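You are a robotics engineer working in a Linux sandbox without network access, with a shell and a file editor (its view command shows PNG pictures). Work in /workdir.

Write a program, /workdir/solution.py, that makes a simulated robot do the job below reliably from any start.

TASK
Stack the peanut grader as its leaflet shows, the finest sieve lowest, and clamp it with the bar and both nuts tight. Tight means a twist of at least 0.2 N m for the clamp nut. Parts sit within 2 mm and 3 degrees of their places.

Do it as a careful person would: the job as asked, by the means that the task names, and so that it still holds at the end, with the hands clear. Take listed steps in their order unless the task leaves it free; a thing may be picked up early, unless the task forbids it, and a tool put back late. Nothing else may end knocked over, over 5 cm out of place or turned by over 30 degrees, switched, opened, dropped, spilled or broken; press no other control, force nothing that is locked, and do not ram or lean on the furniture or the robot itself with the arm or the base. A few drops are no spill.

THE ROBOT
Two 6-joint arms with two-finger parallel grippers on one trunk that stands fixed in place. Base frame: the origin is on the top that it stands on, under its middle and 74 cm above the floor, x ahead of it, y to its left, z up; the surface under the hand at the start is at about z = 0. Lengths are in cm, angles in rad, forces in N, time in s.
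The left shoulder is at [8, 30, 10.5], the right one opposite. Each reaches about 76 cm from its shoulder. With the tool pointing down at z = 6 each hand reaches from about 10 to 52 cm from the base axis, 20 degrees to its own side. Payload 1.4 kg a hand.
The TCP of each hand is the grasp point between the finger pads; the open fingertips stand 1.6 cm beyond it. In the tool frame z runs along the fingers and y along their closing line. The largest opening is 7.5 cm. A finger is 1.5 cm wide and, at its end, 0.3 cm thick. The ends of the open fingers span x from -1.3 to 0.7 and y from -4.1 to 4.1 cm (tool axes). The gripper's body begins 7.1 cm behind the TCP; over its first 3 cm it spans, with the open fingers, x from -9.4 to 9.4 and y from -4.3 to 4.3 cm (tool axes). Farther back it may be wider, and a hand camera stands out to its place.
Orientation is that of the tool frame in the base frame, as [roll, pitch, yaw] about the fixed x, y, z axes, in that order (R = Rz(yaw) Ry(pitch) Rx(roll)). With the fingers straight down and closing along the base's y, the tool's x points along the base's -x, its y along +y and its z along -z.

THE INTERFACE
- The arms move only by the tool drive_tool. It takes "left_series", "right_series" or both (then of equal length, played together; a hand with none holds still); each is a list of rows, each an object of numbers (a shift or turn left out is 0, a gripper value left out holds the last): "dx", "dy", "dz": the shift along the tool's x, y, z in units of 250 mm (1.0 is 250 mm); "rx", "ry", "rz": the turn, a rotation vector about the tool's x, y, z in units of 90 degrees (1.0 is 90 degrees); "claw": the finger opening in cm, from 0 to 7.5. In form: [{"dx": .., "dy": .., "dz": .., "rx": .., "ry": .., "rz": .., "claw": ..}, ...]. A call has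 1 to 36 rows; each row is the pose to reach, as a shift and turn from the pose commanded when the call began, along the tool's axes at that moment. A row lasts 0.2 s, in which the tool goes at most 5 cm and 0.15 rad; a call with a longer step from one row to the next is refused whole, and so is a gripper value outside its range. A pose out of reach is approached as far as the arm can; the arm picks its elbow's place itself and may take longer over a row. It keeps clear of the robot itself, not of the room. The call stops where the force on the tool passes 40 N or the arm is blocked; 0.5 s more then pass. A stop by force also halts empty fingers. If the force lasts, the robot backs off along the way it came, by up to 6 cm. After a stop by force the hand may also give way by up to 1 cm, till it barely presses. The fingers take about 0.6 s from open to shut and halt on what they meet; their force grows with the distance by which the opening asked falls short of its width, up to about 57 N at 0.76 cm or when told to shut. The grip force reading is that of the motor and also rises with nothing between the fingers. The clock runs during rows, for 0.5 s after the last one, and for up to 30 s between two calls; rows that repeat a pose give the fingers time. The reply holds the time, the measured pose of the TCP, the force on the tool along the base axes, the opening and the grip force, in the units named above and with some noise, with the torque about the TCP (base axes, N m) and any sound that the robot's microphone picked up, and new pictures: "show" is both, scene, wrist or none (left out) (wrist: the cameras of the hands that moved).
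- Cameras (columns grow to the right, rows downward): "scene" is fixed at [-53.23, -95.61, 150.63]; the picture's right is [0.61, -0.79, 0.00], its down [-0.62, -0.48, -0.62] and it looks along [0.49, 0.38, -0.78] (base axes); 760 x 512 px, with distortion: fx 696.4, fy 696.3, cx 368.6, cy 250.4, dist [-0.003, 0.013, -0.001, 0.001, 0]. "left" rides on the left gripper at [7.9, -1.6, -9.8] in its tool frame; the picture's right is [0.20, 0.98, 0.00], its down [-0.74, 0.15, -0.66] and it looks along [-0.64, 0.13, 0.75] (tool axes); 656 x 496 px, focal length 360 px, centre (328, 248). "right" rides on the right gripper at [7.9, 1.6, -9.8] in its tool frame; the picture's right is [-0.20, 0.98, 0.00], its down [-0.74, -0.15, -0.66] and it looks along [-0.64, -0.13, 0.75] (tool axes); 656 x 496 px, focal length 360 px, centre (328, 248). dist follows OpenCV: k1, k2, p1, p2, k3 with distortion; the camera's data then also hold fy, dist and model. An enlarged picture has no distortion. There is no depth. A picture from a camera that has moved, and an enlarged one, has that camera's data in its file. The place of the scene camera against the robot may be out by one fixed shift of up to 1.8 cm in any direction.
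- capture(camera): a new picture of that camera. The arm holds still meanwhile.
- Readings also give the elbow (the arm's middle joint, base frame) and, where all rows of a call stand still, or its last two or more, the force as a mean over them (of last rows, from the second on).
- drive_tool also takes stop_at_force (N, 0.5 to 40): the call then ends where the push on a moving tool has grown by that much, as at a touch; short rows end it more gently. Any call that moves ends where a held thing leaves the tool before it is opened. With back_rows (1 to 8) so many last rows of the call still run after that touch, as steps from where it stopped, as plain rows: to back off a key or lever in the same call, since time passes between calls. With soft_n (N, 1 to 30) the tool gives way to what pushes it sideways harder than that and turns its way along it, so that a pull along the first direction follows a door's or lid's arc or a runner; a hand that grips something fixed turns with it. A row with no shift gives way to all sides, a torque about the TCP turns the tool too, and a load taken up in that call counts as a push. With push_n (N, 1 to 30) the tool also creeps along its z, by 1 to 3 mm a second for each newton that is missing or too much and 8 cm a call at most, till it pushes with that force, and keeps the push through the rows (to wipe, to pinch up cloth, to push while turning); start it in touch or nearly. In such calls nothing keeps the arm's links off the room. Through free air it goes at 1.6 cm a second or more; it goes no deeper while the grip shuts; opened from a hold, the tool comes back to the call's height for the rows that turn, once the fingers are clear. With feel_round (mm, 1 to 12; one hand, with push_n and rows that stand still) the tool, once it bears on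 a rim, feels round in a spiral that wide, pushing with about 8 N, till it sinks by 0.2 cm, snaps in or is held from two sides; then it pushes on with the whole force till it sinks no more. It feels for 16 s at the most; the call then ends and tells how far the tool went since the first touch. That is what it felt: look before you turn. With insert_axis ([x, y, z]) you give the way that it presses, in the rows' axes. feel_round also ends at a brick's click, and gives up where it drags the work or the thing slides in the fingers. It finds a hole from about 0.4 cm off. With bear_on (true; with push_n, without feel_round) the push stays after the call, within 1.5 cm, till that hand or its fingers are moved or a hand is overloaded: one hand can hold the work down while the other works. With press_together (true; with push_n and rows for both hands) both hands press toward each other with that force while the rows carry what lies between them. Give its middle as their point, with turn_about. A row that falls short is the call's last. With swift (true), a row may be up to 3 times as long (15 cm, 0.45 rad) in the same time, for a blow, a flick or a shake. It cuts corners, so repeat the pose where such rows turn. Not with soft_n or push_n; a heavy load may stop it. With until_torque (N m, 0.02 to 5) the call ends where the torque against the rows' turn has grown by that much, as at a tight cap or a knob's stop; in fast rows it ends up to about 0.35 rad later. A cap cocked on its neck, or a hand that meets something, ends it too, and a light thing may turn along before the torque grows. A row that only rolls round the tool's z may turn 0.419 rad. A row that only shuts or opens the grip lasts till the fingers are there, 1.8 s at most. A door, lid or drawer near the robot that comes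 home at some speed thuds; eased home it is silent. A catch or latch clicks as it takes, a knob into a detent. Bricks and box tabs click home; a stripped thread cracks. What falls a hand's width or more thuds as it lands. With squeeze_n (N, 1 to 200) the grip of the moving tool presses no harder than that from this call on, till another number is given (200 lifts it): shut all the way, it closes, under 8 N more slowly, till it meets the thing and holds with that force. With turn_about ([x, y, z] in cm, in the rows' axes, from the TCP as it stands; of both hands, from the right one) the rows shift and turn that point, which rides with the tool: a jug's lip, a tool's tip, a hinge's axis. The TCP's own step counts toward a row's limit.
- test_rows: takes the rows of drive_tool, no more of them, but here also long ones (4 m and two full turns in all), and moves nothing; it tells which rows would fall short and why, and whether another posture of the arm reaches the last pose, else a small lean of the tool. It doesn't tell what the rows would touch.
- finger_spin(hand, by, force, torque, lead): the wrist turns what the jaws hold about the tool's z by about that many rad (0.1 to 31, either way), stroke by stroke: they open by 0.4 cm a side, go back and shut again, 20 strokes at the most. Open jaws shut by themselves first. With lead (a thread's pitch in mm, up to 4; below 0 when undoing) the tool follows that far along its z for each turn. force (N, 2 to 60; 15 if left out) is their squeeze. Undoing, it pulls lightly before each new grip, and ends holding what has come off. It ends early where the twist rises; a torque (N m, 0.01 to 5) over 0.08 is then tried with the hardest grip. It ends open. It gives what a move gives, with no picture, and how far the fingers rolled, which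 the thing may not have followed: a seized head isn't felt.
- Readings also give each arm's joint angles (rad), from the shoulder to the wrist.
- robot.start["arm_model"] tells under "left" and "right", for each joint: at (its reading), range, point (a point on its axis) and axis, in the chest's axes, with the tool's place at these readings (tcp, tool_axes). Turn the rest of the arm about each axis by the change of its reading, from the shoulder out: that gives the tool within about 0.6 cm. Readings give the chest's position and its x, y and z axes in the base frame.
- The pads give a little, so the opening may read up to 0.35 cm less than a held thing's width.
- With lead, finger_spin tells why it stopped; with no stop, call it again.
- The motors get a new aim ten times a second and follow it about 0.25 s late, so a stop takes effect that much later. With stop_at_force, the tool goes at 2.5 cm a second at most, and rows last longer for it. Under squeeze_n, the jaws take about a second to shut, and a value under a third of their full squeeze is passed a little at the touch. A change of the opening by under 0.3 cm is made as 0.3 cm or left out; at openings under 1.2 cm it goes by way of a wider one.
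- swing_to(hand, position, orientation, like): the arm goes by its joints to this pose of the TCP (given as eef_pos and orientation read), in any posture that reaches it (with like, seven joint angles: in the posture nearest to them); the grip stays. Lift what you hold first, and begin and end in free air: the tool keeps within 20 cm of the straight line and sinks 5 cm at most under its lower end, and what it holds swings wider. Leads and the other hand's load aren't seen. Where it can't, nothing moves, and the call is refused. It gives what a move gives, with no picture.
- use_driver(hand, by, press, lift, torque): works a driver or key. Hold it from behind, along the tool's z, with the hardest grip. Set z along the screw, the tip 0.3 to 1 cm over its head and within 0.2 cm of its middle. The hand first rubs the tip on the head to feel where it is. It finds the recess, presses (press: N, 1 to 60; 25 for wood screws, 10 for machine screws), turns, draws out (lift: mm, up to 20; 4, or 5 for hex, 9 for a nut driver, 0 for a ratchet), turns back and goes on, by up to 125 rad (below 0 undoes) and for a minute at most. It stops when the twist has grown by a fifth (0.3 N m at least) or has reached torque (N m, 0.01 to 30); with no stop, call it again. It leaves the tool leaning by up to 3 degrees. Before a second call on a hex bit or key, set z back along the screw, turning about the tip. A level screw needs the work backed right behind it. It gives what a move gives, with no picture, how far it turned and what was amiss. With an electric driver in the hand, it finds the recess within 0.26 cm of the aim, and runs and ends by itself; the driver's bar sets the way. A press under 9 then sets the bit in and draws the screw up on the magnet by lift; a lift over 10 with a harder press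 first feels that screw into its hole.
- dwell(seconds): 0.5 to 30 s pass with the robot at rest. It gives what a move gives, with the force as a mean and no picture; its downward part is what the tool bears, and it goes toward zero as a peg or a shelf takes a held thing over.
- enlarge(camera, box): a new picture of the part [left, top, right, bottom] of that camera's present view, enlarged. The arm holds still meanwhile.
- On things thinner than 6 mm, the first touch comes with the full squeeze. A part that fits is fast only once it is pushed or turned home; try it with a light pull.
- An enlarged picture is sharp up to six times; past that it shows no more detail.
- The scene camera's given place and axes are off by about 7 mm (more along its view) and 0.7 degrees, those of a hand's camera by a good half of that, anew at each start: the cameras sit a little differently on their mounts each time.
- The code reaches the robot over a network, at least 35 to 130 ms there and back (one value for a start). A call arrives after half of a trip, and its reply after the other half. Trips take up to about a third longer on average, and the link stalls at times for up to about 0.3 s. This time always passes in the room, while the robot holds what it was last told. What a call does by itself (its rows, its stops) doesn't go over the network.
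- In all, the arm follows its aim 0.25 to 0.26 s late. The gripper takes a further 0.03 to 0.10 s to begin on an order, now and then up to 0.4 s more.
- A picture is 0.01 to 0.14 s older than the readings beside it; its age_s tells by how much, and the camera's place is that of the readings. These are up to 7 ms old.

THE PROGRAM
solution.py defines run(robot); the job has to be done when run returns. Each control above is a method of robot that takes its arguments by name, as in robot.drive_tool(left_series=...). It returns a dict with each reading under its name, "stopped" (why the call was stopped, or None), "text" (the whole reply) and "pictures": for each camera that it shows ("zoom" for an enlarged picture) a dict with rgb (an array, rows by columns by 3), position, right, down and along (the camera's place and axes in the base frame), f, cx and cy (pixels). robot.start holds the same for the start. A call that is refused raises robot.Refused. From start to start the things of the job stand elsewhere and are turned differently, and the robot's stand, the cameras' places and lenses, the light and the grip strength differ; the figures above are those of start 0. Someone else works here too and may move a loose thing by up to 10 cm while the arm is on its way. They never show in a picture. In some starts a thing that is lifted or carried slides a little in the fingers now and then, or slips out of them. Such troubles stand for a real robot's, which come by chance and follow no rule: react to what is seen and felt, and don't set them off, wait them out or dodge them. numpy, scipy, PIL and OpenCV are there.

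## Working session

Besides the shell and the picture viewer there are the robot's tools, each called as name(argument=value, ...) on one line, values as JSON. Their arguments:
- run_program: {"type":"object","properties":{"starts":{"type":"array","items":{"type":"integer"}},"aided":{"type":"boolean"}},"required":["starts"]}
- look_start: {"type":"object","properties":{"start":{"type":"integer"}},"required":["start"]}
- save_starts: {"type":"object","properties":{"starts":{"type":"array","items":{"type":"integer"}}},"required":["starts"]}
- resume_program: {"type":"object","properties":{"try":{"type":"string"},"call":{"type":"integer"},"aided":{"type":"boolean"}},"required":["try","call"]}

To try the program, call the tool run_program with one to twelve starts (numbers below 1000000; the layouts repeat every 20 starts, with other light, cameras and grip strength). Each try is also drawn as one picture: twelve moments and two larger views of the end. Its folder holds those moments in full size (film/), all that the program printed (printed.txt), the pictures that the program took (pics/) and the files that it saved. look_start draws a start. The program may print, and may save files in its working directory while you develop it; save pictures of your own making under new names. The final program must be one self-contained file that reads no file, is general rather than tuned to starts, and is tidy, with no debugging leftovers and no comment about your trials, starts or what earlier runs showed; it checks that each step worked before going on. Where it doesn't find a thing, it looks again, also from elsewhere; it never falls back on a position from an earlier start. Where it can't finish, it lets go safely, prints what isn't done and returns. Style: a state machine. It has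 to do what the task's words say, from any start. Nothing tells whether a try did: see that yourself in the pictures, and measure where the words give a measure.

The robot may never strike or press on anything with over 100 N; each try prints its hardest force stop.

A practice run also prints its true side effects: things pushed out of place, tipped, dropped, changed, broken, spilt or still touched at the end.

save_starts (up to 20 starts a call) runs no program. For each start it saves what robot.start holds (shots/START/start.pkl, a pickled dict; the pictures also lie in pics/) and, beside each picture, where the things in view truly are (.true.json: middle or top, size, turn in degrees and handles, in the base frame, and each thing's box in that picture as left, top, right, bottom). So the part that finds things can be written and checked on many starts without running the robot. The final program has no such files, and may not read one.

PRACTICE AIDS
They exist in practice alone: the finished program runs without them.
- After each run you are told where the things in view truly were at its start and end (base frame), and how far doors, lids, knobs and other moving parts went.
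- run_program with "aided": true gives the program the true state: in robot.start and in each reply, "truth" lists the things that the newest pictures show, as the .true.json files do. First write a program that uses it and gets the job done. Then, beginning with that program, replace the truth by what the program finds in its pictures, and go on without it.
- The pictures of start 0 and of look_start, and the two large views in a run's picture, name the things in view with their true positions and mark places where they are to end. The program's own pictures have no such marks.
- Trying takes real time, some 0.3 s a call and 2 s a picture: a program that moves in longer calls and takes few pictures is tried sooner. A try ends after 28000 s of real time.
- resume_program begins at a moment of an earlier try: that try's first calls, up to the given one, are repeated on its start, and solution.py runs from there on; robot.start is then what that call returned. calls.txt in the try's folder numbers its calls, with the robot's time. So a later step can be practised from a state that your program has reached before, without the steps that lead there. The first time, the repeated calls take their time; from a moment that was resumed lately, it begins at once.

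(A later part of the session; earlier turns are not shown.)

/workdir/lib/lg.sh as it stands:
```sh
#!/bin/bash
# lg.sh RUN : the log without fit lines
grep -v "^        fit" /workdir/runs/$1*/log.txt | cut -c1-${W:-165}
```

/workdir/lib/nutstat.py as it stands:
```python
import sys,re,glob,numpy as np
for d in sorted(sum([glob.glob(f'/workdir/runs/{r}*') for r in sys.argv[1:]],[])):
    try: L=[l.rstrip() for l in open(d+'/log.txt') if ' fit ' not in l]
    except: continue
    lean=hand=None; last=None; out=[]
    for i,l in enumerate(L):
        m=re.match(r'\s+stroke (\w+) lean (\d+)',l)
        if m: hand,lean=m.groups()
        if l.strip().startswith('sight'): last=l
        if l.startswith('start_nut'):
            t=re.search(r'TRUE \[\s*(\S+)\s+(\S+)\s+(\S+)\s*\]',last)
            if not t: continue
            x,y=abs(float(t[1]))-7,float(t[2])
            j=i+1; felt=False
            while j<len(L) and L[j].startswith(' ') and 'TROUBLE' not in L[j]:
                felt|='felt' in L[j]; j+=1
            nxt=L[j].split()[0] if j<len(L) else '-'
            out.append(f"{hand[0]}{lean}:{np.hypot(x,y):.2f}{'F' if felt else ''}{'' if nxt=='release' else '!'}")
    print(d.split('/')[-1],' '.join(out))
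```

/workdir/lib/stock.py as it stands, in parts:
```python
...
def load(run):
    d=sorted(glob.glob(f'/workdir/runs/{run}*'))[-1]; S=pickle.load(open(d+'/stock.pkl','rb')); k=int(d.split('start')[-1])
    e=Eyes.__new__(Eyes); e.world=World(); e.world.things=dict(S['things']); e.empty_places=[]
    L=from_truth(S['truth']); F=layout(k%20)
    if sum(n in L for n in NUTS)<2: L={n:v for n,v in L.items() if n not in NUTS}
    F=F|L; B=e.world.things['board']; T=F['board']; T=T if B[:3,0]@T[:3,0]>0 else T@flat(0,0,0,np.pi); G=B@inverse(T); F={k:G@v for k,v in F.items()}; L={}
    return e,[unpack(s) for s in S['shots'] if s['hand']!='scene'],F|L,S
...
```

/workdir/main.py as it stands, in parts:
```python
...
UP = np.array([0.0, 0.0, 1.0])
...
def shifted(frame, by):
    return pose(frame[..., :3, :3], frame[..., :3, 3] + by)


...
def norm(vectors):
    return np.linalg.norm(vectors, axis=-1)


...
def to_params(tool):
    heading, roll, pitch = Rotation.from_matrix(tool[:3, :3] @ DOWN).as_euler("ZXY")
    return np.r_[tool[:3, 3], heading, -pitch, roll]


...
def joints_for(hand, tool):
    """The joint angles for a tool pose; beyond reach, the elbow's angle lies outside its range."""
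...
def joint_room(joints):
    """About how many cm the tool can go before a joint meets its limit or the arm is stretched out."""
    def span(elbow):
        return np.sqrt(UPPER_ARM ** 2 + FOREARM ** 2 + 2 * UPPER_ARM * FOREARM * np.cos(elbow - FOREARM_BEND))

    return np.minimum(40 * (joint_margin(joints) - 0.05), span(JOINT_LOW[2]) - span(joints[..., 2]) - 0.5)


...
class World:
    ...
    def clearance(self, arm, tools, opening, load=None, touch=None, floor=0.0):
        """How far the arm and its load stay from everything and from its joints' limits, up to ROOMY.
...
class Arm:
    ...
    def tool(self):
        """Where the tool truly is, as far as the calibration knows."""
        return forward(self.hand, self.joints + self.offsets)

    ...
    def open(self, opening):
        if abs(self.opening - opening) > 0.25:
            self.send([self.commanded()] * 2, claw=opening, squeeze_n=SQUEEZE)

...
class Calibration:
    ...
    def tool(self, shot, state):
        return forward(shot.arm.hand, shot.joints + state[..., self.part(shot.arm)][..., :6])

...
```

```bash
cd /workdir && sed -n 1,125p src/40_plans.py; cat lib/zfit.py | tail -30; python lib/nutstat.py 04 2>&1 | tail -50
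```

```text
# ---------------------------------------------------------------------------------------------------
# Choosing grips

LEANS = np.arange(10, 76, 5) * DEG
HOVER, RETREAT, RAISED, END_ON = 5.0, 2.5, 0.35, 57 * DEG
DESCENT = np.outer([HOVER, 2, 0], UP)
GOOD_ROOM, LEAST_ROOM = 2.2, 0.3
TUMBLED, ON_ITS_SIDE = 35 * DEG, 70 * DEG


@dataclass
class Transfer:
    """One pick and place. The goal is the thing's seat, or a stop on the way where the grip can change.

    Lean, side and heading give the grip at the pick; hold is the tool's pose at the goal, in the goal's axes.
    """
    name: str
    arm: "Arm"
    lean: float
    side: float
    heading: float
    goal: np.ndarray
    hold: np.ndarray
    final: bool
    troubles: int = 0


@dataclass
class Stroke:
    """The arc of headings along which a hand turns a nut down."""
    arm: "Arm"
    lean: float
    first: float
    last: float
    merit: float

    def tools(self, nut):
        count = int((self.first - self.last) / (6 * DEG)) + 2
        return grip_pose(NUTS[0], nut, np.linspace(self.first, self.last, count), self.lean)


def way_back(tools):
    """The way of the open fingers back along a stroke: raised, so that their tips don't catch on the bar."""
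    return shifted(tools, np.outer(RAISED * np.minimum(np.arange(len(tools)) / 2, 1), UP))[::-1]


def is_ring(name):
    return name in STACK[:-1]


def grip_opening(name):
    return 2.4 if is_ring(name) else 3.3 if name == "bar" else 4.6


def release_opening(name):
    return 1.6 if is_ring(name) else 3.3 if name == "bar" else 4.2


def grip_pose(name, frame, heading, lean, side=0.0):
    """The tool's pose for a grip: on a ring's wall to one side, on the bar at or before its middle, else centred."""
    fingers = leaning(0.0, lean)
    pad = fingers @ ([-0.5, 0, 0.4] if is_ring(name) else [0, 0, 1.1])
    lowest = np.minimum((fingers @ [0.6, 0, 1.6])[..., 2], (fingers @ [-0.4, 0, 1.6])[..., 2])
    ahead, aside = (3.0 * side, 0.0) if name == "bar" else (0.0, WALL_MIDDLE * side)
    within = pose(fingers, vector(ahead - pad[..., 0], aside, (1.25 if name in STACK else 0.27) - lowest))
    return pose(upright(frame[:3, 2]) @ turn(2, heading), frame[:3, 3]) @ within


def tumbled_grip(frame, heading, lean):
    """The tool's pose for a grip across the head of a nut that does not stand upright."""
    if np.sin(slant(frame)) > 0.3:
        heading = heading + wrap(bearing(frame[:3, 2]) - heading, np.pi)
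    fingers = leaning(heading, lean)
    place = apply(frame, 0.9 * UP) - fingers @ [0, 0, 1.0]
    ground = bottom_of(NUTS[0], frame)
    lowest = place[..., 2] + np.minimum((fingers @ [0.6, 0, 1.6])[..., 2], (fingers @ [-0.4, 0, 1.6])[..., 2])
    return pose(fingers, place + np.maximum(ground + 0.2 - lowest, 0)[..., None] * UP)


def leans_for(name):
    """The leans of a grip; the bar is not held so that the camera sees it just end on."""
    return LEANS[np.abs(LEANS - END_ON) > 10 * DEG] if name == "bar" else LEANS


def descent(name, lean):
    """Shifts from a grip on the way down to it. The hand looks from the first two, and at the bar never end on."""
    least = 6.8 * (name == "bar") * np.greater(lean, END_ON)[..., None]
    return np.maximum([HOVER, 3.2, 1.6, 0], least * [1, 1, 0.5, 0])[..., None] * UP


def sides_for(name):
    return np.array([1.0, -1.0] if is_ring(name) else [0.0, -1.0, 1.0] if name == "bar" else [0.0])


def headings_for(name, frame, step):
    if name == "bar":
        return wrap(bearing(upright(frame[:3, 2]).T @ frame[:3, 0]) + np.array([0, np.pi]))
    return np.arange(-165, 166, step) * DEG


def beside(hand, tools):
    """The shift of the held bar that uncovers the studs to the hand's camera."""
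    return 2.6 * SIDE[hand] * tools[..., :3, 1] * [1, 1, 0]


def approach(name, hand, tools, side, stand):
    """Shifts from the tool's pose at a seat, in the order in which the thing comes in; the last is the hand's way out."""
    if name not in STACK:
        aside = beside(hand, tools) * (name == "bar")
        tip = (POST_TOP - SHOULDER - (0 if name == "bar" else BAR_HEIGHT)) * UP
        return np.stack([aside + tip + 1.8 * UP, aside + tip + 0.8 * UP, 0 * aside + tip, 0 * aside,
                         0 * aside + (RETREAT + (name in NUTS)) * UP], -2)
    way = side * (tools[..., :3, 1] @ stand[:3, 1]) if is_ring(name) else tools[..., :3, 2] @ stand[:3, 1]
    out = -np.sign(way + 1e-9)[..., None] * stand[:3, 1] * (-1 if is_ring(name) else 1)
    return np.stack([far * out + high * UP for far, high in ((11.5, 3.2), (7.5, 3.0), (3.5, 2.4), (0, 1.8), (0, 0), (0, RETREAT))], -2)


def grip_table(world, name, frame, seat=False, step=5):
    """The room that each grip (arm, lean, side) has on a thing at this pose, and its best heading."""
    world, headings = world.supposing(name, None if seat else frame), headings_for(name, frame, step)
    lean, side, heading = np.meshgrid(leans_for(name), sides_for(name), headings, indexing="ij")
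    tools = grip_pose(name, frame, heading, lean, side)
    touch = world.bearers(frame) | {name}
    opening = release_opening(name) if seat else grip_opening(name)
    rooms, best = [], []
import sys; sys.path.insert(0,'/workdir/lib')
from zv import *
from feas import from_truth
import main as m
def fine(rt=1.29,rh=0.47,ri=0.39,zi=1.33,rb=0.85,zb=0.04,rl=1.34,zl=0.42,rr=1.395):
    head,boss=Tube(0.39,rr,0.47,1.33),Tube(0.39,rb,zb,0.4)
    return replace(SHAPES[NUTS[0]],solids=[Tube(0.39,1.35,0.4,1.4),Tube(0.39,rb,0,0.4)],edges=[circle(rt,1.4,36),circle(rh,1.4,12),circle(ri,zi,12),circle(rb,zb,24),circle(rl,zl,28)],outlines=[(head,6),(boss,4)])
def data():
    out=[]
    for r in ('047_start150','047_start140','047_start147','047_start112'):
        for i,e in enumerate(Z(r)): e['id']=f'{r[9:]}.{i}'; out.append(e)
    return out
def fit(e,shape,start=None):
    sh=unpack(e['zoom']); n=e['name']; fr=e['frame'] if start is None else start
    c=pose(fr[:3,:3],centre_of(n,fr))
    f=locate(sh,{n:fr},[n],spread(0.3,0.3,2,0.01) if start is None else spread(0.1,0.1,1,0.01),c,shapes={n:shape})
    f.frame=f.frame@inverse(c)@fr; return f
def job(a): return fit(*a)
if __name__=='__main__':
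    from multiprocessing import Pool
    D=data(); sh=fine()
    with Pool(2) as p: F=p.map(job,[(e,sh) for e in D])
    for e,f in zip(D,F):
        ray=(e['frame'][:3,3]-e['zoom']['camera'][:3,3]); ray/=norm(ray)
        T=[np.array(t['centre']) for t in e['t2'] if t['name']=='clamp nut']; c=centre_of(e['name'],f.frame)
        d=min((c-t for t in T),key=norm) if T else np.zeros(3)
        print(e['id'],e['label'],e['hand'],f'm {f.matched:.2f} s {f.seen:.2f} cl {f.closeness:.2f} depth step {f.step[:3]@ray:.2f} tilt {slant(f.frame)/DEG:.1f} vs truth along ray {d@ray:.2f} sd {np.sqrt(ray@f.covariance[:3,:3]@ray):.2f}', '' if e['load'] is None else (inverse(e['tool'])@f.frame)[:3,3].round(2))
    pickle.dump([f.frame for f in F],open('/workdir/view/zf.pkl','wb'))
040_start60 
040_start62 
040_start70 
040_start78 
040_start83 
040_start86 
040_start87 
042_start104 r35:0.10 l35:0.10
042_start105 l45:0.11 r40:0.11
042_start109 
042_start112 l35:0.13 l75:0.53F! r75:0.62F! r75:0.02
042_start113 l35:0.11 r50:0.10
042_start117 l35:0.04 l50:0.17
042_start126 r45:0.07 l45:0.14
043_start105 
044_start105 
045_start109 r35:0.13
045_start140 r35:0.10F r35:0.06
045_start142 r35:0.14 r35:0.14
045_start143 r35:0.08 r35:0.21
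045_start147 r40:0.08 l40:0.02
045_start151 r40:0.20 l35:0.12
045_start154 l40:0.17 r35:0.11
046_start129 r35:0.03 l65:0.91F!
046_start133 l35:0.13 r60:0.24
046_start148 l40:0.02 r45:0.10
046_start150 r45:1.59! r45:1.60! r45:1.64! r45:1.55! r45:1.68! l50:0.21 r40:0.27F! r40:1.77! r40:1.91! r40:2.00! r40:1.91
046_start155 r35:0.12 r35:0.17
046_start156 r35:0.30 l40:0.16
046_start159 l35:0.10 r35:0.10
047_start112 
047_start140 
047_start147 
047_start150 
```

```bash
cd /workdir && cat src/30_world.py; grep -n "class Stroke" -A62 src/40_plans.py
```

```text
# ---------------------------------------------------------------------------------------------------
# What stands where, and how the hands get about in it

ROOMY = 4.0
CLUTTER = BOARD_TOP + RING_HEIGHT
CEILING = 58.0
MAST = [Tube(0, 6.0, 0, 9), Tube(0, 4.0, 0, 80)]
ARM_FOOT = [Box(4.5, 10.0, 0, 1.2)]
ARM_COLUMN = [Tube(0, 6.8, 0, 16)]
LEAFLET = [Box(23.0, 1.0, 0, 33.0)]
LEAFLET_SLOPE = 33 * DEG
WORK_MIDDLE, WORK_HALF = np.array([33.0, -7.0]), np.array([27.0, 56.0])
UNKNOWN = [Box(14.0, 70.0, 0, BOARD_TOP + POST_TOP)]


@dataclass
class Load:
    """A thing in the hand, with its pose in the tool's frame."""
    name: str
    frame: np.ndarray
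    measured: bool = False


@dataclass
class World:
    arms: dict = field(default_factory=dict)
    things: dict = field(default_factory=dict)
    built: list = field(default_factory=list)
    empty_places: list = field(default_factory=list)

    def supposing(self, name, frame):
        """The world as it would be with a thing in another pose or, without one, gone."""
        things = {other: at for other, at in (self.things | {name: frame}).items() if at is not None}
        return replace(self, things=things)

    def leaflet(self):
        """The frame of the leaflet, were it to stand right behind the board."""
        board = self.things["board"]
        along = wrap(bearing(board[:3, 0]) + np.pi / 2, np.pi) - np.pi / 2
        return flat(*board[:2, 3], 0, along) @ pose(turn(0, -LEAFLET_SLOPE), [0, BOARD_HALF[1] + 1, 0])

    def is_open(self, name, frames):
        """Whether a part can lie in these poses: not in another thing's place, and not where a close look showed none."""
        shape, centres = SHAPES[name], centre_of(name, frames)
        along, behind, _ = np.moveaxis(apply(inverse(self.leaflet()), centres), -1, 0)
        free = (centres[..., 2] > -1) & ((behind < -2.8) | (np.abs(along) > LEAFLET[0].half_x))
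        known = [(other, centre_of(other, at)) for other, at in self.things.items() if other != name]
        for other, centre in known + self.empty_places:
            if SHAPES[other].height == shape.height and other in PARTS:
                free &= norm(centres - centre) > min(2.2, 0.45 * shape.radius + 0.9)
        for other, _ in known:
            solids, at = SHAPES[other].solids, self.things[other]
            on_top = (centres[..., 2] > at[2, 3] + shape.height / 2 + 0.5) | (other == "board")
            aside = distance(solids, at, centres * [1, 1, 0] + (at[2, 3] + 0.3) * UP) > 0.5 * shape.radius * shape.round
            free &= (on_top | aside) & (distance(solids, at, centres) > -0.3)
        return free

    def sinking(self, name):
        """How far a thing seems to be sunk into the board or the table, which is an error of sight."""
        balls = SHAPES[name].balls
        points = apply(self.things[name], balls[:, :3])
        ground = BOARD_TOP * (edge_gap(self.things["board"], points) > 0.5)
        return max(0.0, (ground + balls[:, 3] - points[:, 2]).max())

    def bearers(self, frame):
        """The stand and what is stacked on it, if the pose lies on them."""
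        stand = self.things["stand"]
        if frame[2, 3] < stand[2, 3] + 1 or norm(frame[:2, 3] - stand[:2, 3]) > 10:
            return set()
        return {name for name, at in self.things.items()
                if name != "board" and at[2, 3] < frame[2, 3] and norm(at[:2, 3] - stand[:2, 3]) < 2}

    def obstacles(self, arm):
        """Name, solids, frame, radius and height of all that this arm must keep off."""
        for name, frame in self.things.items():
            shape = SHAPES[name]
            yield name, shape.solids, frame, shape.radius, shape.height + shape.radius * slant(frame)
        yield "mast", MAST, np.eye(4), 6, 80
        for other in self.arms.values():
            base = arm_base(other.hand) * [1, 1, 0]
            yield "foot", ARM_FOOT, flat(*base), 11, 1.2
            way = (other.tool[:3, 3] - base) * [1, 1, 0]
            if other is arm:
                yield "column", ARM_COLUMN, flat(*base), 7, 16
            else:
                half = norm(way) / 2 + 8
                yield "arm", [Box(half, 7.0, 0, 55)], flat(*(base + way / 2), bearing(way)), half + 4, 55
        if "board" in self.things:
            yield "leaflet", LEAFLET, self.leaflet(), 32, 30
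        else:
            yield "unknown", UNKNOWN, flat(40, 0, 0), 75, 22

    def clearance(self, arm, tools, opening, load=None, touch=None, floor=0.0):
        """How far the arm and its load stay from everything and from its joints' limits, up to ROOMY.

        With touch (the things that the fingers are meant to meet), the fingers may also come near the table.
        """
        tools = np.asarray(tools)
        joints = joints_for(arm.hand, tools.reshape(-1, 4, 4))
        result = np.minimum(ROOMY, joint_room(joints - arm.offsets))
        live = np.flatnonzero(result > -8)
        fingers, body = finger_balls(opening), body_balls(arm.hand, opening)
        balls = [fingers, body]
        if load is not None:
            carried = SHAPES[load.name].balls
            balls.append(np.column_stack([apply(load.frame, carried[:, :3]), carried[:, 3]]))
        balls = np.vstack(balls)
        links, link_sizes = link_balls(skeleton(arm.hand, joints[live])[1])
        points = np.concatenate([apply(tools.reshape(-1, 4, 4)[live], balls[:, :3]), links], 1)
        sizes = np.r_[balls[:, 3], link_sizes]
        is_finger, is_link = np.arange(len(sizes)) < len(fingers), np.arange(len(sizes)) >= len(balls)
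        to_floor = np.where(is_finger & (touch is not None), 8.0, 1.0)
        x, y, bottom = points[..., 0], points[..., 1], points[..., 2] - sizes
        middle = self.things["board"][1, 3] if "board" in self.things else np.nan
        walls = np.min([np.fmax(middle + 60, 42) - y, y - np.fmin(middle - 70, -42), CEILING - points[..., 2]], axis=0)
        gaps = np.minimum((bottom - floor * ~is_link) * to_floor, walls - sizes)
        for name, solids, frame, radius, height in self.obstacles(arm):
            if load is not None and name == load.name:
                continue
            reach = radius + ROOMY + sizes
            if name in ("column", "foot"):
                reach[is_link] = 0
            elif touch is not None and name in touch:
                reach[is_finger] = 0
            near = np.nonzero((bottom < frame[2, 3] + height + ROOMY) & (np.abs(x - frame[0, 3]) < reach)
                              & (np.abs(y - frame[1, 3]) < reach))
            gap = distance(solids, frame, points[near]) - sizes[near[1]]
            gaps[near] = np.minimum(gaps[near], gap * to_floor[near[1]] if name == "board" else gap)
        camera = points[:, len(fingers) + len(body) - 1, None]
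        own = (norm(camera - links[:, :8]) - link_sizes[:8]).min(1, initial=99) - 2.5
        result[live] = np.minimum(result[live], np.minimum(gaps.min(1), own))
        return result.reshape(tools.shape[:-2])

    def route(self, arm, goal, want):
        """A way for the tool to the goal, short and, with a load, low, with the room wanted or as near to it as can be."""
        ends = np.array([to_params(arm.tool), to_params(goal)])
        scale = np.array([1, 1, 1, 13, 15, 15])

        def trace(vias, count):
            corners = np.concatenate([np.tile(ends[0], (len(vias), 1, 1)), vias, np.tile(ends[1], (len(vias), 1, 1))], 1)
            marks = np.cumsum(np.pad(norm(np.diff(corners, axis=1) * scale) + 1e-6, ((0, 0), (1, 0))), 1)
            along = marks[:, -1:] * np.linspace(0, 1, count + 1)
            shares = np.clip((along[..., None] - marks[:, None, :-1]) / np.diff(marks)[:, None], 0, 1)
            return ends[0] + shares @ np.diff(corners, axis=1), along

        def judge(vias, count, want):
            params, along = trace(vias, count)
            room = self.clearance(arm, from_params(params), arm.opening, arm.load, floor=CLUTTER + 0.8 - want)
            need = np.minimum(want, np.minimum(room[:, :1] + 0.3 * along, room[:, -1:] + 0.3 * (along[:, -1:] - along)))
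            lack = np.maximum(need - room, 0)
            cost = along[:, -1] * (1 + 30 * (lack ** 2).mean(1)) + 30 * lack.max(1)
            return cost + (0 if arm.load is None else 2 * params[..., 2].mean(1)), lack.max(1), along[:, -1]

        thirds = ends[0] + np.array([[1 / 3], [2 / 3]]) * (ends[1] - ends[0])
        back = np.array([np.r_[-tool[:3, 2], 0, 0, 0] for tool in (arm.tool, goal)])
        vias = np.array([thirds] + [ends + [0, 0, rise, 0, 0.02 * rise, 0] for rise in (3, 6, 10, 15)]
                        + [ends + 3 * back, ends + 8 * back])
        jitter = np.array([6, 6, 5, 0.3, 0.15, 0.03])
        length = norm((ends[1] - ends[0]) * scale)
        for attempt in range(30):
            count, wanted = int(length / 2.5) + 8, max(1.1, want - 0.12 * max(0, attempt - 3))
            cost, _, lengths = judge(vias, count, wanted)
            order = np.argsort(cost)[:10]
            best, length = vias[order[:1]], lengths[order[0]]
            if attempt not in (1, 2) and judge(best, 3 * count, wanted)[1][0] < 0.25 + 0.015 * attempt:
                return from_params(trace(best, int(length / 2.2) + 1)[0][0, 1:])
            noise = RANDOM.normal(size=(130, 2, 6)) * jitter * RANDOM.choice([0.25, 0.6, 1.3, 2.2], (130, 1, 1))
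            vias = np.concatenate([vias[order], vias[RANDOM.choice(order, 130)] + noise])
        raise Trouble(f"the {arm.hand} hand finds no free way")


29:class Stroke:
30-    """The arc of headings along which a hand turns a nut down."""
31-    arm: "Arm"
32-    lean: float
33-    first: float
34-    last: float
35-    merit: float
36-
37-    def tools(self, nut):
38-        count = int((self.first - self.last) / (6 * DEG)) + 2
39-        return grip_pose(NUTS[0], nut, np.linspace(self.first, self.last, count), self.lean)
40-
41-
42-def way_back(tools):
43-    """The way of the open fingers back along a stroke: raised, so that their tips don't catch on the bar."""
44-    return shifted(tools, np.outer(RAISED * np.minimum(np.arange(len(tools)) / 2, 1), UP))[::-1]
45-
46-
47-def is_ring(name):
48-    return name in STACK[:-1]
49-
50-
51-def grip_opening(name):
52-    return 2.4 if is_ring(name) else 3.3 if name == "bar" else 4.6
53-
54-
55-def release_opening(name):
56-    return 1.6 if is_ring(name) else 3.3 if name == "bar" else 4.2
57-
58-
59-def grip_pose(name, frame, heading, lean, side=0.0):
60-    """The tool's pose for a grip: on a ring's wall to one side, on the bar at or before its middle, else centred."""
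61-    fingers = leaning(0.0, lean)
62-    pad = fingers @ ([-0.5, 0, 0.4] if is_ring(name) else [0, 0, 1.1])
63-    lowest = np.minimum((fingers @ [0.6, 0, 1.6])[..., 2], (fingers @ [-0.4, 0, 1.6])[..., 2])
64-    ahead, aside = (3.0 * side, 0.0) if name == "bar" else (0.0, WALL_MIDDLE * side)
65-    within = pose(fingers, vector(ahead - pad[..., 0], aside, (1.25 if name in STACK else 0.27) - lowest))
66-    return pose(upright(frame[:3, 2]) @ turn(2, heading), frame[:3, 3]) @ within
67-
68-
69-def tumbled_grip(frame, heading, lean):
70-    """The tool's pose for a grip across the head of a nut that does not stand upright."""
71-    if np.sin(slant(frame)) > 0.3:
72-        heading = heading + wrap(bearing(frame[:3, 2]) - heading, np.pi)
73-    fingers = leaning(heading, lean)
74-    place = apply(frame, 0.9 * UP) - fingers @ [0, 0, 1.0]
75-    ground = bottom_of(NUTS[0], frame)
76-    lowest = place[..., 2] + np.minimum((fingers @ [0.6, 0, 1.6])[..., 2], (fingers @ [-0.4, 0, 1.6])[..., 2])
77-    return pose(fingers, place + np.maximum(ground + 0.2 - lowest, 0)[..., None] * UP)
78-
79-
80-def leans_for(name):
81-    """The leans of a grip; the bar is not held so that the camera sees it just end on."""
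82-    return LEANS[np.abs(LEANS - END_ON) > 10 * DEG] if name == "bar" else LEANS
83-
84-
85-def descent(name, lean):
86-    """Shifts from a grip on the way down to it. The hand looks from the first two, and at the bar never end on."""
87-    least = 6.8 * (name == "bar") * np.greater(lean, END_ON)[..., None]
88-    return np.maximum([HOVER, 3.2, 1.6, 0], least * [1, 1, 0.5, 0])[..., None] * UP
89-
90-
91-def sides_for(name):
```

```bash
cd /workdir && W=200 lib/lg.sh 046_start129 | grep -v "piece\|shut\|settle" | tail -75 | head -48; ls runs/046_start129/route*; ls runs/*/route*.pkl | cut -d/ -f2 | uniq -c
```

```text
    relax [651] twist -0.05 F [0.3, -1.1, 4.7] grip 28.7
release second nut [652] t=1348 cpu=128 real=2297
reach second nut [655] t=1352 cpu=128 real=2301
    plan second nut right lean 45 side 0.0 pick 55 place [15. 45.] final False goal [42.61 -2.7  20.4 ] slant 0
grasp second nut [658] t=1366 cpu=129 real=2314
carry second nut [665] t=1376 cpu=130 real=2330
    sight [667] [-0.11  0.09 -2.22] [ 0.23  0.03 -0.35] load [ 0.86 -0.03  1.86] F [-4.6, -5.3, -6.7] TRUE [ 0.19 -0.12 21.25] tilt 0
align second nut [667] t=1382 cpu=131 real=2339
    sight [668] [-0.12  0.08 -2.23] [ 0.24 -0.03 -0.29] load [ 0.86 -0.02  1.86] F [-4.3, -4.4, -6.5] TRUE [ 0.19 -0.12 21.35] tilt 0
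    sight [674] [ 0.02  0.09 -0.41] [ 0.14 -0.32 -0.07] load [ 0.88 -0.03  1.83] F [2.9, 1.9, 0.0] TRUE [ 0.09 -0.11 19.45] tilt 0
lower second nut [674] t=1391 cpu=131 real=2353
    sight [676] [-0.06 -0.01 -0.13] [-0.5   0.24 -0.16] load [ 0.87 -0.02  1.83] F [5.7, 4.0, 5.9] TRUE [ 0.2  -0.02 19.15] tilt 0
    relax [676] twist 0.12 F [5.7, 4.0, 5.9] grip 29.9
release second nut [677] t=1395 cpu=132 real=2366
reach second nut [680] t=1399 cpu=132 real=2371
    plan second nut left lean 65 side 0.0 pick -90 place [-20.  65.] final True goal [49.33 -1.83 20.4 ] slant 0
grasp second nut [684] t=1414 cpu=132 real=2384
carry second nut [691] t=1424 cpu=133 real=2397
    stroke left lean 65 -20..-85 merit 5.3
    sight [693] [ 0.06 -0.11 -2.68] [-0.15 -0.66 -0.01] load [0.7  0.01 1.34] F [-6.0, 7.1, -5.5] TRUE [ 6.16  0.46 21.65] tilt 0
align second nut [693] t=1429 cpu=134 real=2406
    sight [694] [ 0.08 -0.1  -2.69] [-0.19 -0.67  0.02] load [0.71 0.01 1.33] F [-4.8, 6.4, -4.8] TRUE [ 6.16  0.46 21.65] tilt 0
    sight [701] [-0.21  0.02 -1.57] [0.65 1.65 0.54] load [0.74 0.02 1.29] F [-1.7, 2.0, -2.7] TRUE [ 6.22  0.36 20.55] tilt 3
    sight [707] [-0.09 -0.14 -1.63] [ 0.58  0.13 -0.28] load [0.79 0.02 1.23] F [0.4, 0.6, 1.5] TRUE [ 6.16  0.46 20.65] tilt 0
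    sight [711] [ 0.06 -0.06 -1.49] [0.03 0.37 0.18] load [0.83 0.03 1.17] F [-4.9, 5.0, -3.8] TRUE [ 6.16  0.36 20.45] tilt 0
start_nut second nut [711] t=1451 cpu=135 real=2442
    sight [714] [ 0.13  0.18 -1.23] [ 0.98  1.67 11.5 ] load [0.87 0.02 1.12] F [4.9, -5.7, 4.1] TRUE [ 6.34  0.15 20.25] tilt 0
    relax [714] twist 0.1 F [4.9, -5.7, 4.1] grip 29.1
      [716 drive_tool] None the left tool went since the first touch: [-0.22, 0.15, -0.08]
    felt [716] t=1476
  TROUBLE the stand is out of sight
recover second nut [718] t=1478 cpu=137 real=2551
carry second nut [720] t=1482 cpu=138 real=2567
    stroke left lean 65 -20..-85 merit 5.3
    sight [722] [ 0.25  0.02 -2.61] [-0.26 -0.54 -0.16] load [1.02 0.01 0.68] F [-0.6, 0.6, 2.5] TRUE [ 6.54  0.13 21.65] tilt 0
align second nut [722] t=1485 cpu=138 real=2572
    sight [723] [ 0.39 -0.01 -2.54] [-0.37 -0.17 -0.08] load [1.04 0.02 0.65] F [0.6, 0.8, 3.6] TRUE [ 6.54  0.13 21.55] tilt 0
  TROUBLE the second nut is not in the hand
recover second nut [726] t=1490 cpu=139 real=2580
carry second nut [728] t=1493 cpu=139 real=2585
    stroke left lean 65 -20..-85 merit 5.3
    sight [730] [ 0.1   0.16 -2.72] [-0.16 -0.58  0.4 ] load [1.05 0.01 0.64] F [3.6, -3.1, 2.7] TRUE [ 6.62 -0.08 21.75] tilt 0
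align second nut [730] t=1495 cpu=139 real=2590
    sight [731] [ 0.26  0.14 -2.63] [-0.19 -0.69  0.18] load [1.05 0.01 0.64] F [3.8, -3.8, 2.8] TRUE [ 6.62 -0.08 21.65] tilt 0
  TROUBLE the second nut is not in the hand
recover second nut [734] t=1500 cpu=140 real=2604
    relax [737] twist 0.03 F [4.2, -1.6, 0.8] grip 27.5
reach second nut [740] t=1513 cpu=140 real=2629
runs/046_start129/route787.pkl
      1 032_start4
      5 045_start109
      1 046_start129
```

```bash
cd /workdir && W=200 lib/lg.sh 046_start129 | grep -v "piece\|shut\|settle" | tail -28; W=160 lib/lg.sh 045_start109 | grep -v "piece\|shut\|settle" | tail -24
```

```text
reach second nut [740] t=1513 cpu=140 real=2629
    plan second nut left lean 75 side 0.0 pick -100 place [-30.  75.] final True goal [49.51 -1.66 20.4 ] slant 0
grasp second nut [744] t=1530 cpu=140 real=2642
carry second nut [752] t=1540 cpu=141 real=2656
    stroke left lean 75 -30..-95 merit 4.7
    sight [754] [ 0.   -0.36 -2.59] [-1.55 -1.83 -0.95] load [0.83 0.01 0.93] F [-5.1, 6.0, -4.7] TRUE [ 6.26  0.86 21.35] tilt 3
align second nut [754] t=1546 cpu=141 real=2664
    sight [755] [ 0.16 -0.41 -2.57] [-1.78 -1.6  -0.53] load [0.88 0.   0.86] F [-5.1, 5.6, -4.2] TRUE [ 6.26  0.86 21.35] tilt 3
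    sight [761] [-0.14 -0.   -1.67] [-3.69 -8.92  0.35] load [0.78 0.01 0.76] F [-5.2, 4.0, -2.5] TRUE [ 6.3   0.55 20.35] tilt 6
    sight [767] [ 0.23 -0.49 -1.47] [ 1.25  5.25 -1.38] load [0.66 0.12 0.8 ] F [2.7, -1.7, 3.5] TRUE [ 5.99  0.78 19.85] tilt 0
    sight [774] [ 0.66 -0.48 -1.16] [-4.32 -9.04 -0.09] load [1.17 0.02 0.29] F [-6.6, 5.9, 2.9] TRUE [ 5.96  0.78 20.16] tilt 11
  TROUBLE the second nut is not in the hand
recover second nut [781] t=1579 cpu=143 real=2781
carry second nut [783] t=1582 cpu=144 real=2788
    stroke left lean 75 -30..-95 merit 4.7
  TROUBLE the second nut is not in the hand
recover second nut [785] t=1586 cpu=144 real=2801
carry second nut [787] t=1588 cpu=145 real=2813
    stroke left lean 75 -30..-95 merit 4.7
  TROUBLE the left hand finds no free way
recover second nut [787] t=1588 cpu=148 real=2817
  TROUBLE the left hand does not reach that far
recover second nut [789] t=1597 cpu=148 real=2831
  TROUBLE the left hand is held back
recover second nut [791] t=1600 cpu=148 real=2855
  TROUBLE the left hand does not reach that far
recover second nut [793] t=1607 cpu=148 real=2877
  TROUBLE the left hand does not reach that far
release second nut [617] t=1176 cpu=91 real=2134
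reach second nut [620] t=1180 cpu=92 real=2142
    plan second nut right lean 40 side 0.0 pick 50 place [30. 40.] final False goal [42.49 -2.32 20.4 ] slant 0
grasp second nut [625] t=1196 cpu=93 real=2154
carry second nut [632] t=1207 cpu=94 real=2170
  TROUBLE the right hand does not reach that far
recover second nut [632] t=1207 cpu=94 real=2171
carry second nut [634] t=1210 cpu=94 real=2175
  TROUBLE the right hand does not reach that far
recover second nut [634] t=1210 cpu=94 real=2175
carry second nut [636] t=1213 cpu=94 real=2179
  TROUBLE the right hand does not reach that far
recover second nut [636] t=1213 cpu=94 real=2179
  TROUBLE the right hand finds no free way
recover second nut [637] t=1215 cpu=99 real=2187
  TROUBLE the right hand finds no free way
recover second nut [638] t=1222 cpu=104 real=2199
  TROUBLE the right hand finds no free way
recover second nut [639] t=1228 cpu=107 real=2209
  TROUBLE the right hand finds no free way
recover second nut [640] t=1233 cpu=111 real=2218
  TROUBLE the right hand finds no free way
recover second nut [641] t=1237 cpu=116 real=2228
  TROUBLE the right hand does not reach that far
```

```bash
cd /workdir && grep -n "def joint_room" -A8 src/10_geometry.py; grep -n "def joint_margin" -A5 src/10_geometry.py; cat > /tmp/esc.py <<'EOF'
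import sys,pickle,glob; sys.path.insert(0,'/workdir'); sys.path.insert(0,'/workdir/lib')
from main import *
np.set_printoptions(precision=2,suppress=True,linewidth=200)
class A: pass
for f in ['runs/046_start129/route787.pkl']+sorted(glob.glob('runs/045_start109/route*.pkl'))[:1]+glob.glob('runs/032_start4/route*.pkl'):
    try: things,built,arms,hand,goal,want=pickle.load(open(f,'rb'))
    except Exception as e: print(f,e); continue
    W=World({},things,built)
    for h,(t,o,m,op,l) in arms.items():
        a=A(); a.hand,a.tool,a.offsets,a.mount,a.opening,a.load=h,t,o,m,op,l; W.arms[h]=a
    a=W.arms[hand]; print(f,to_params(a.tool),'goal',to_params(goal),W.clearance(a,goal[None],a.opening,a.load))
    for nm,way in (('up',UP),('upback',(UP-a.tool[:3,2])/norm(UP-a.tool[:3,2])),('back',-a.tool[:3,2])):
        T=shifted(a.tool,np.outer(np.arange(0,6.1,.5),way)); print(nm,W.clearance(a,T,a.opening,a.load),'\n   joint',joint_room(joints_for(hand,T)-a.offsets))
EOF
python /tmp/esc.py
```

```text
173:def joint_room(joints):
174-    """About how many cm the tool can go before a joint meets its limit or the arm is stretched out."""
175-    def span(elbow):
176-        return np.sqrt(UPPER_ARM ** 2 + FOREARM ** 2 + 2 * UPPER_ARM * FOREARM * np.cos(elbow - FOREARM_BEND))
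177-
178-    return np.minimum(40 * (joint_margin(joints) - 0.05), span(JOINT_LOW[2]) - span(joints[..., 2]) - 0.5)
179-
180-
181-def chain(start, end, count, radius):
169:def joint_margin(joints):
170-    return np.minimum(joints - JOINT_LOW, JOINT_HIGH - joints).min(-1)
171-
172-
173-def joint_room(joints):
174-    """About how many cm the tool can go before a joint meets its limit or the arm is stretched out."""
runs/046_start129/route787.pkl [48.96 -1.7  28.15 -0.51  1.61 -0.04] goal [49.59 -2.01 24.66 -0.39  2.01  0.  ] [-1.55]
up [-0.38  0.09  0.57  1.06  1.55  1.77  1.91  2.11  2.36  2.65  2.97  3.33  3.7 ] 
   joint [15.97 15.67 15.36 15.04 14.72 14.4  14.07 13.74 13.4  13.07 12.72 12.38 12.03]
upback [-0.38  0.08  0.55  1.03  1.51  1.99  2.48  2.96  3.41  3.54  3.7   3.9   4.  ] 
   joint [15.97 16.04 16.09 16.14 16.18 16.22 16.25 16.27 16.28 16.28 16.28 16.28 16.26]
back [-0.38 -0.15  0.17  0.54  0.95  1.38  1.83  2.29  2.75  3.22  3.7   4.    4.  ] 
   joint [15.97 16.37 16.76 17.15 17.54 17.93 18.31 18.69 19.06 19.44 19.8  20.17 20.53]
runs/045_start109/route637.pkl [35.66 11.2  17.58  0.88  0.67  0.  ] goal [34.8  15.9   4.39 -3.   -2.45 -0.  ] [-14.54]
up [3.91 3.61 3.3  2.98 2.67 2.35 2.02 1.7  1.37 1.04 0.7  0.36 0.02] 
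   joint [3.91 3.61 3.3  2.98 2.67 2.35 2.02 1.7  1.37 1.04 0.7  0.36 0.02]
upback [3.91 3.75 3.59 3.42 3.25 3.07 2.89 2.7  2.51 2.31 2.11 1.91 1.7 ] 
   joint [3.91 3.75 3.59 3.42 3.25 3.07 2.89 2.7  2.51 2.31 2.11 1.91 1.7 ]
back [3.91 3.92 3.92 3.92 3.91 3.89 3.87 3.85 3.81 3.78 3.74 3.69 3.64] 
   joint [3.91 3.92 3.92 3.92 3.91 3.89 3.87 3.85 3.81 3.78 3.74 3.69 3.64]
runs/032_start4/route541.pkl [30.38 47.05 18.03  0.61  0.34  0.  ] goal [35.54 24.79 18.   -0.17  0.34  0.  ] [0.64]
up [0.13 0.13 0.13 0.13 0.13 0.13 0.13 0.13 0.13 0.13 0.13 0.13 0.13] 
   joint [11.18 10.37  9.56  8.74  7.92  7.09  6.25  5.41  4.56  3.69  2.82  1.93  1.03]
upback [0.13 0.13 0.13 0.13 0.13 0.13 0.13 0.13 0.13 0.13 0.13 0.13 0.13] 
   joint [11.18 10.38  9.58  8.77  7.96  7.14  6.32  5.49  4.66  3.82  2.97  2.11  1.24]
back [0.13 0.13 0.13 0.13 0.13 0.13 0.13 0.13 0.13 0.13 0.13 0.13 0.13] 
   joint [11.18 10.41  9.64  8.86  8.08  7.3   6.51  5.72  4.92  4.12  3.31  2.49  1.67]
```

```bash
cd /workdir && grep -n "def stops_for" -B22 -A14 src/40_plans.py; grep -n "def tool_for" -A22 src/40_plans.py; grep -n "def clamped" -A10 src/*.py; cat lib/ed.py; ls lib | tr '\n' ' '
```

```text
131-            room = np.min([np.roll(room, back, -1) for back in range(13)], axis=0)
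132-        askew = np.abs(wrap(heading - bearing(frame[:3, 3] - arm_base(arm.hand))))
133-        merit = np.minimum(room, GOOD_ROOM) + 0.2 * (room - GOOD_ROOM - 1) - 0.1 * askew
134-        rooms.append(merit.max(-1) + 0.4)
135-        best.append(headings[merit.argmax(-1)])
136-    return np.array(rooms), np.array(best)
137-
138-
139-def free_spots(world, name, count):
140-    """Poses on the board where a thing could be put down, the roomiest first."""
141-    board, shape = world.things["board"], SHAPES[name]
142-    along, across, yaw = grid(np.arange(-30, 31, 5), np.arange(-12, 13, 4), [0] if shape.round else np.arange(6) * np.pi / 6)
143-    spots = board @ flat(along, across, BOARD_TOP, yaw)
144-    points = apply(spots, shape.balls[:, :3])
145-    room = np.full(len(spots), 7.0)
146-    for other, frame in world.things.items():
147-        if other not in (name, "board"):
148-            room = np.minimum(room, distance(SHAPES[other].solids, frame, points).min(1))
149-    score = room - 0.08 * norm(spots[:, :2, 3] - [30, 0]) + RANDOM.uniform(0, 2, len(spots))
150-    return [spots[i] for i in np.argsort(-score) if room[i] > 2.5][:count]
151-
152-
153:def stops_for(world, name):
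154-    """Where a thing can rest while the grip changes. On top of the stack, bar and nuts can be taken from the side."""
155-    stops = free_spots(world, name, 30 if name == "bar" else 10)
156-    if name == "bar":
157-        across = bearing(world.things["stand"][:3, 0])
158-        knob = world.things["lid"][:3, 3] + LID_HEIGHT * UP
159-        stops += [flat(*knob, across + angle * DEG) for angle in range(40, 141, 10)]
160-    if name in NUTS:
161-        stops.append(shifted(world.things["bar"], BAR_HEIGHT * UP))
162-    return stops
163-
164-
165-def plan_transfer(world, name, seats, toll=0.3, failures=()):
166-    """The first step of the roomiest way to bring a thing to one of the seats.
167-
235:def tool_for(load, goal, hold):
236-    """The tool's pose that brings the load to a goal, held about as planned."""
237-    yaw = bearing((hold @ load.frame)[:3, 0])
238-    return goal @ flat(0, 0, 0, yaw if SHAPES[load.name].round else np.pi * np.round(yaw / np.pi)) @ inverse(load.frame)
239-
240-
241-def orbit(tool, frame, angles):
242-    """The tool's poses as it turns about a frame's z axis."""
243-    return frame @ flat(0, 0, 0, angles) @ inverse(frame) @ tool
244-
245-
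246-def best_stroke(world, arms, leans, nut):
247-    """The long and roomy stroke that turns a nut down best."""
248-    headings = np.arange(-165, 166, 5) * DEG
249-    tools = grip_pose(NUTS[0], nut, *np.meshgrid(headings, leans))
250-    strokes = []
251-    for arm in arms:
252-        rooms = np.min([world.clearance(arm, shifted(tools, rise * UP), release_opening(NUTS[0]), touch=set(world.things))
253-                        for rise in (0, 1.5)], axis=0)
254-        for lean, room in zip(leans, rooms):
255-            for count in range(5, 27):
256-                least = np.lib.stride_tricks.sliding_window_view(room, count).min(1)
257-                start = least.argmax()
src/40_plans.py:226:def clamped(load):
src/40_plans.py-227-    """The load's pose nearest to the one noted that the shut fingers allow: square between them, and centred."""
src/40_plans.py-228-    frame = load.frame
src/40_plans.py-229-    for axis in (2, 0) if load.name == "bar" else (2,):
src/40_plans.py-230-        along = frame[:3, axis]
src/40_plans.py-231-        frame = nudged(frame, np.r_[0, 0, 0, np.cross(along, along * [1, 0, 1] / norm(along * [1, 0, 1]))])
src/40_plans.py-232-    return shifted(frame, [0, np.sign(frame[1, 3]) * WALL_MIDDLE * is_ring(load.name) - frame[1, 3], 0])
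src/40_plans.py-233-
src/40_plans.py-234-
src/40_plans.py-235-def tool_for(load, goal, hold):
src/40_plans.py-236-    """The tool's pose that brings the load to a goal, held about as planned."""
def sub(path,*pairs):
    p='/workdir/src/'+path+'.py'; s=open(p).read()
    for a,b in zip(pairs[::2],pairs[1::2]):
        assert s.count(a)==1,(path,s.count(a),a[:70]); s=s.replace(a,b)
    open(p,'w').write(s)
def method(path,name,text):
    """replace a def (method or function) by text"""
    import re
    p='/workdir/src/'+path+'.py'; s=open(p).read()
    m=re.search(r'^( *)def '+name+r'\(',s,re.M); assert m,name
    ind=len(m.group(1)); lines=s[m.start():].split('\n'); n=1
    while n<len(lines) and (not lines[n].strip() or len(lines[n])-len(lines[n].lstrip())>ind): n+=1
    while not lines[n-1].strip(): n-=1
    open(p,'w').write(s[:m.start()]+text.strip('\n')+'\n'+'\n'.join(lines[n:]))
008_start19.pkl 008_start4.pkl __pycache__ armv.py ba.pkl ba.py ba2.pkl ba2.py ba3.py ba4.py barb.py barc.py barerr.py barf.py barlog.sh barv.py bench.py bench2.py bench3.py bench4.py bench5.py big.py brute.py bv.py bv2.py cal.py calstat.py cases.pkl cases032.pkl colstat.py colstat2.py dev.py dv.py ed.py ex.py feas.py feas2.py feas3.py feas4.py fing.py fing2.py fing3.py fric.py fric2.py fric3.py held.py hyst.py kin.py lay.py lean.py lg.sh lidtrack.py look_opt.py mem.sh mv.py nutb.py nutbias.py nutflip.py nutmeas.py nutr.py nutstat.py off.py refit.py show.py stacktrack.py stock.py stock2.py stock3.py stock4.py t_scene.py unwrap.py vf.py vis0.py vw.py wtrack.py zfit.py zhand.py zmap.py zshow.py zv.py 
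```

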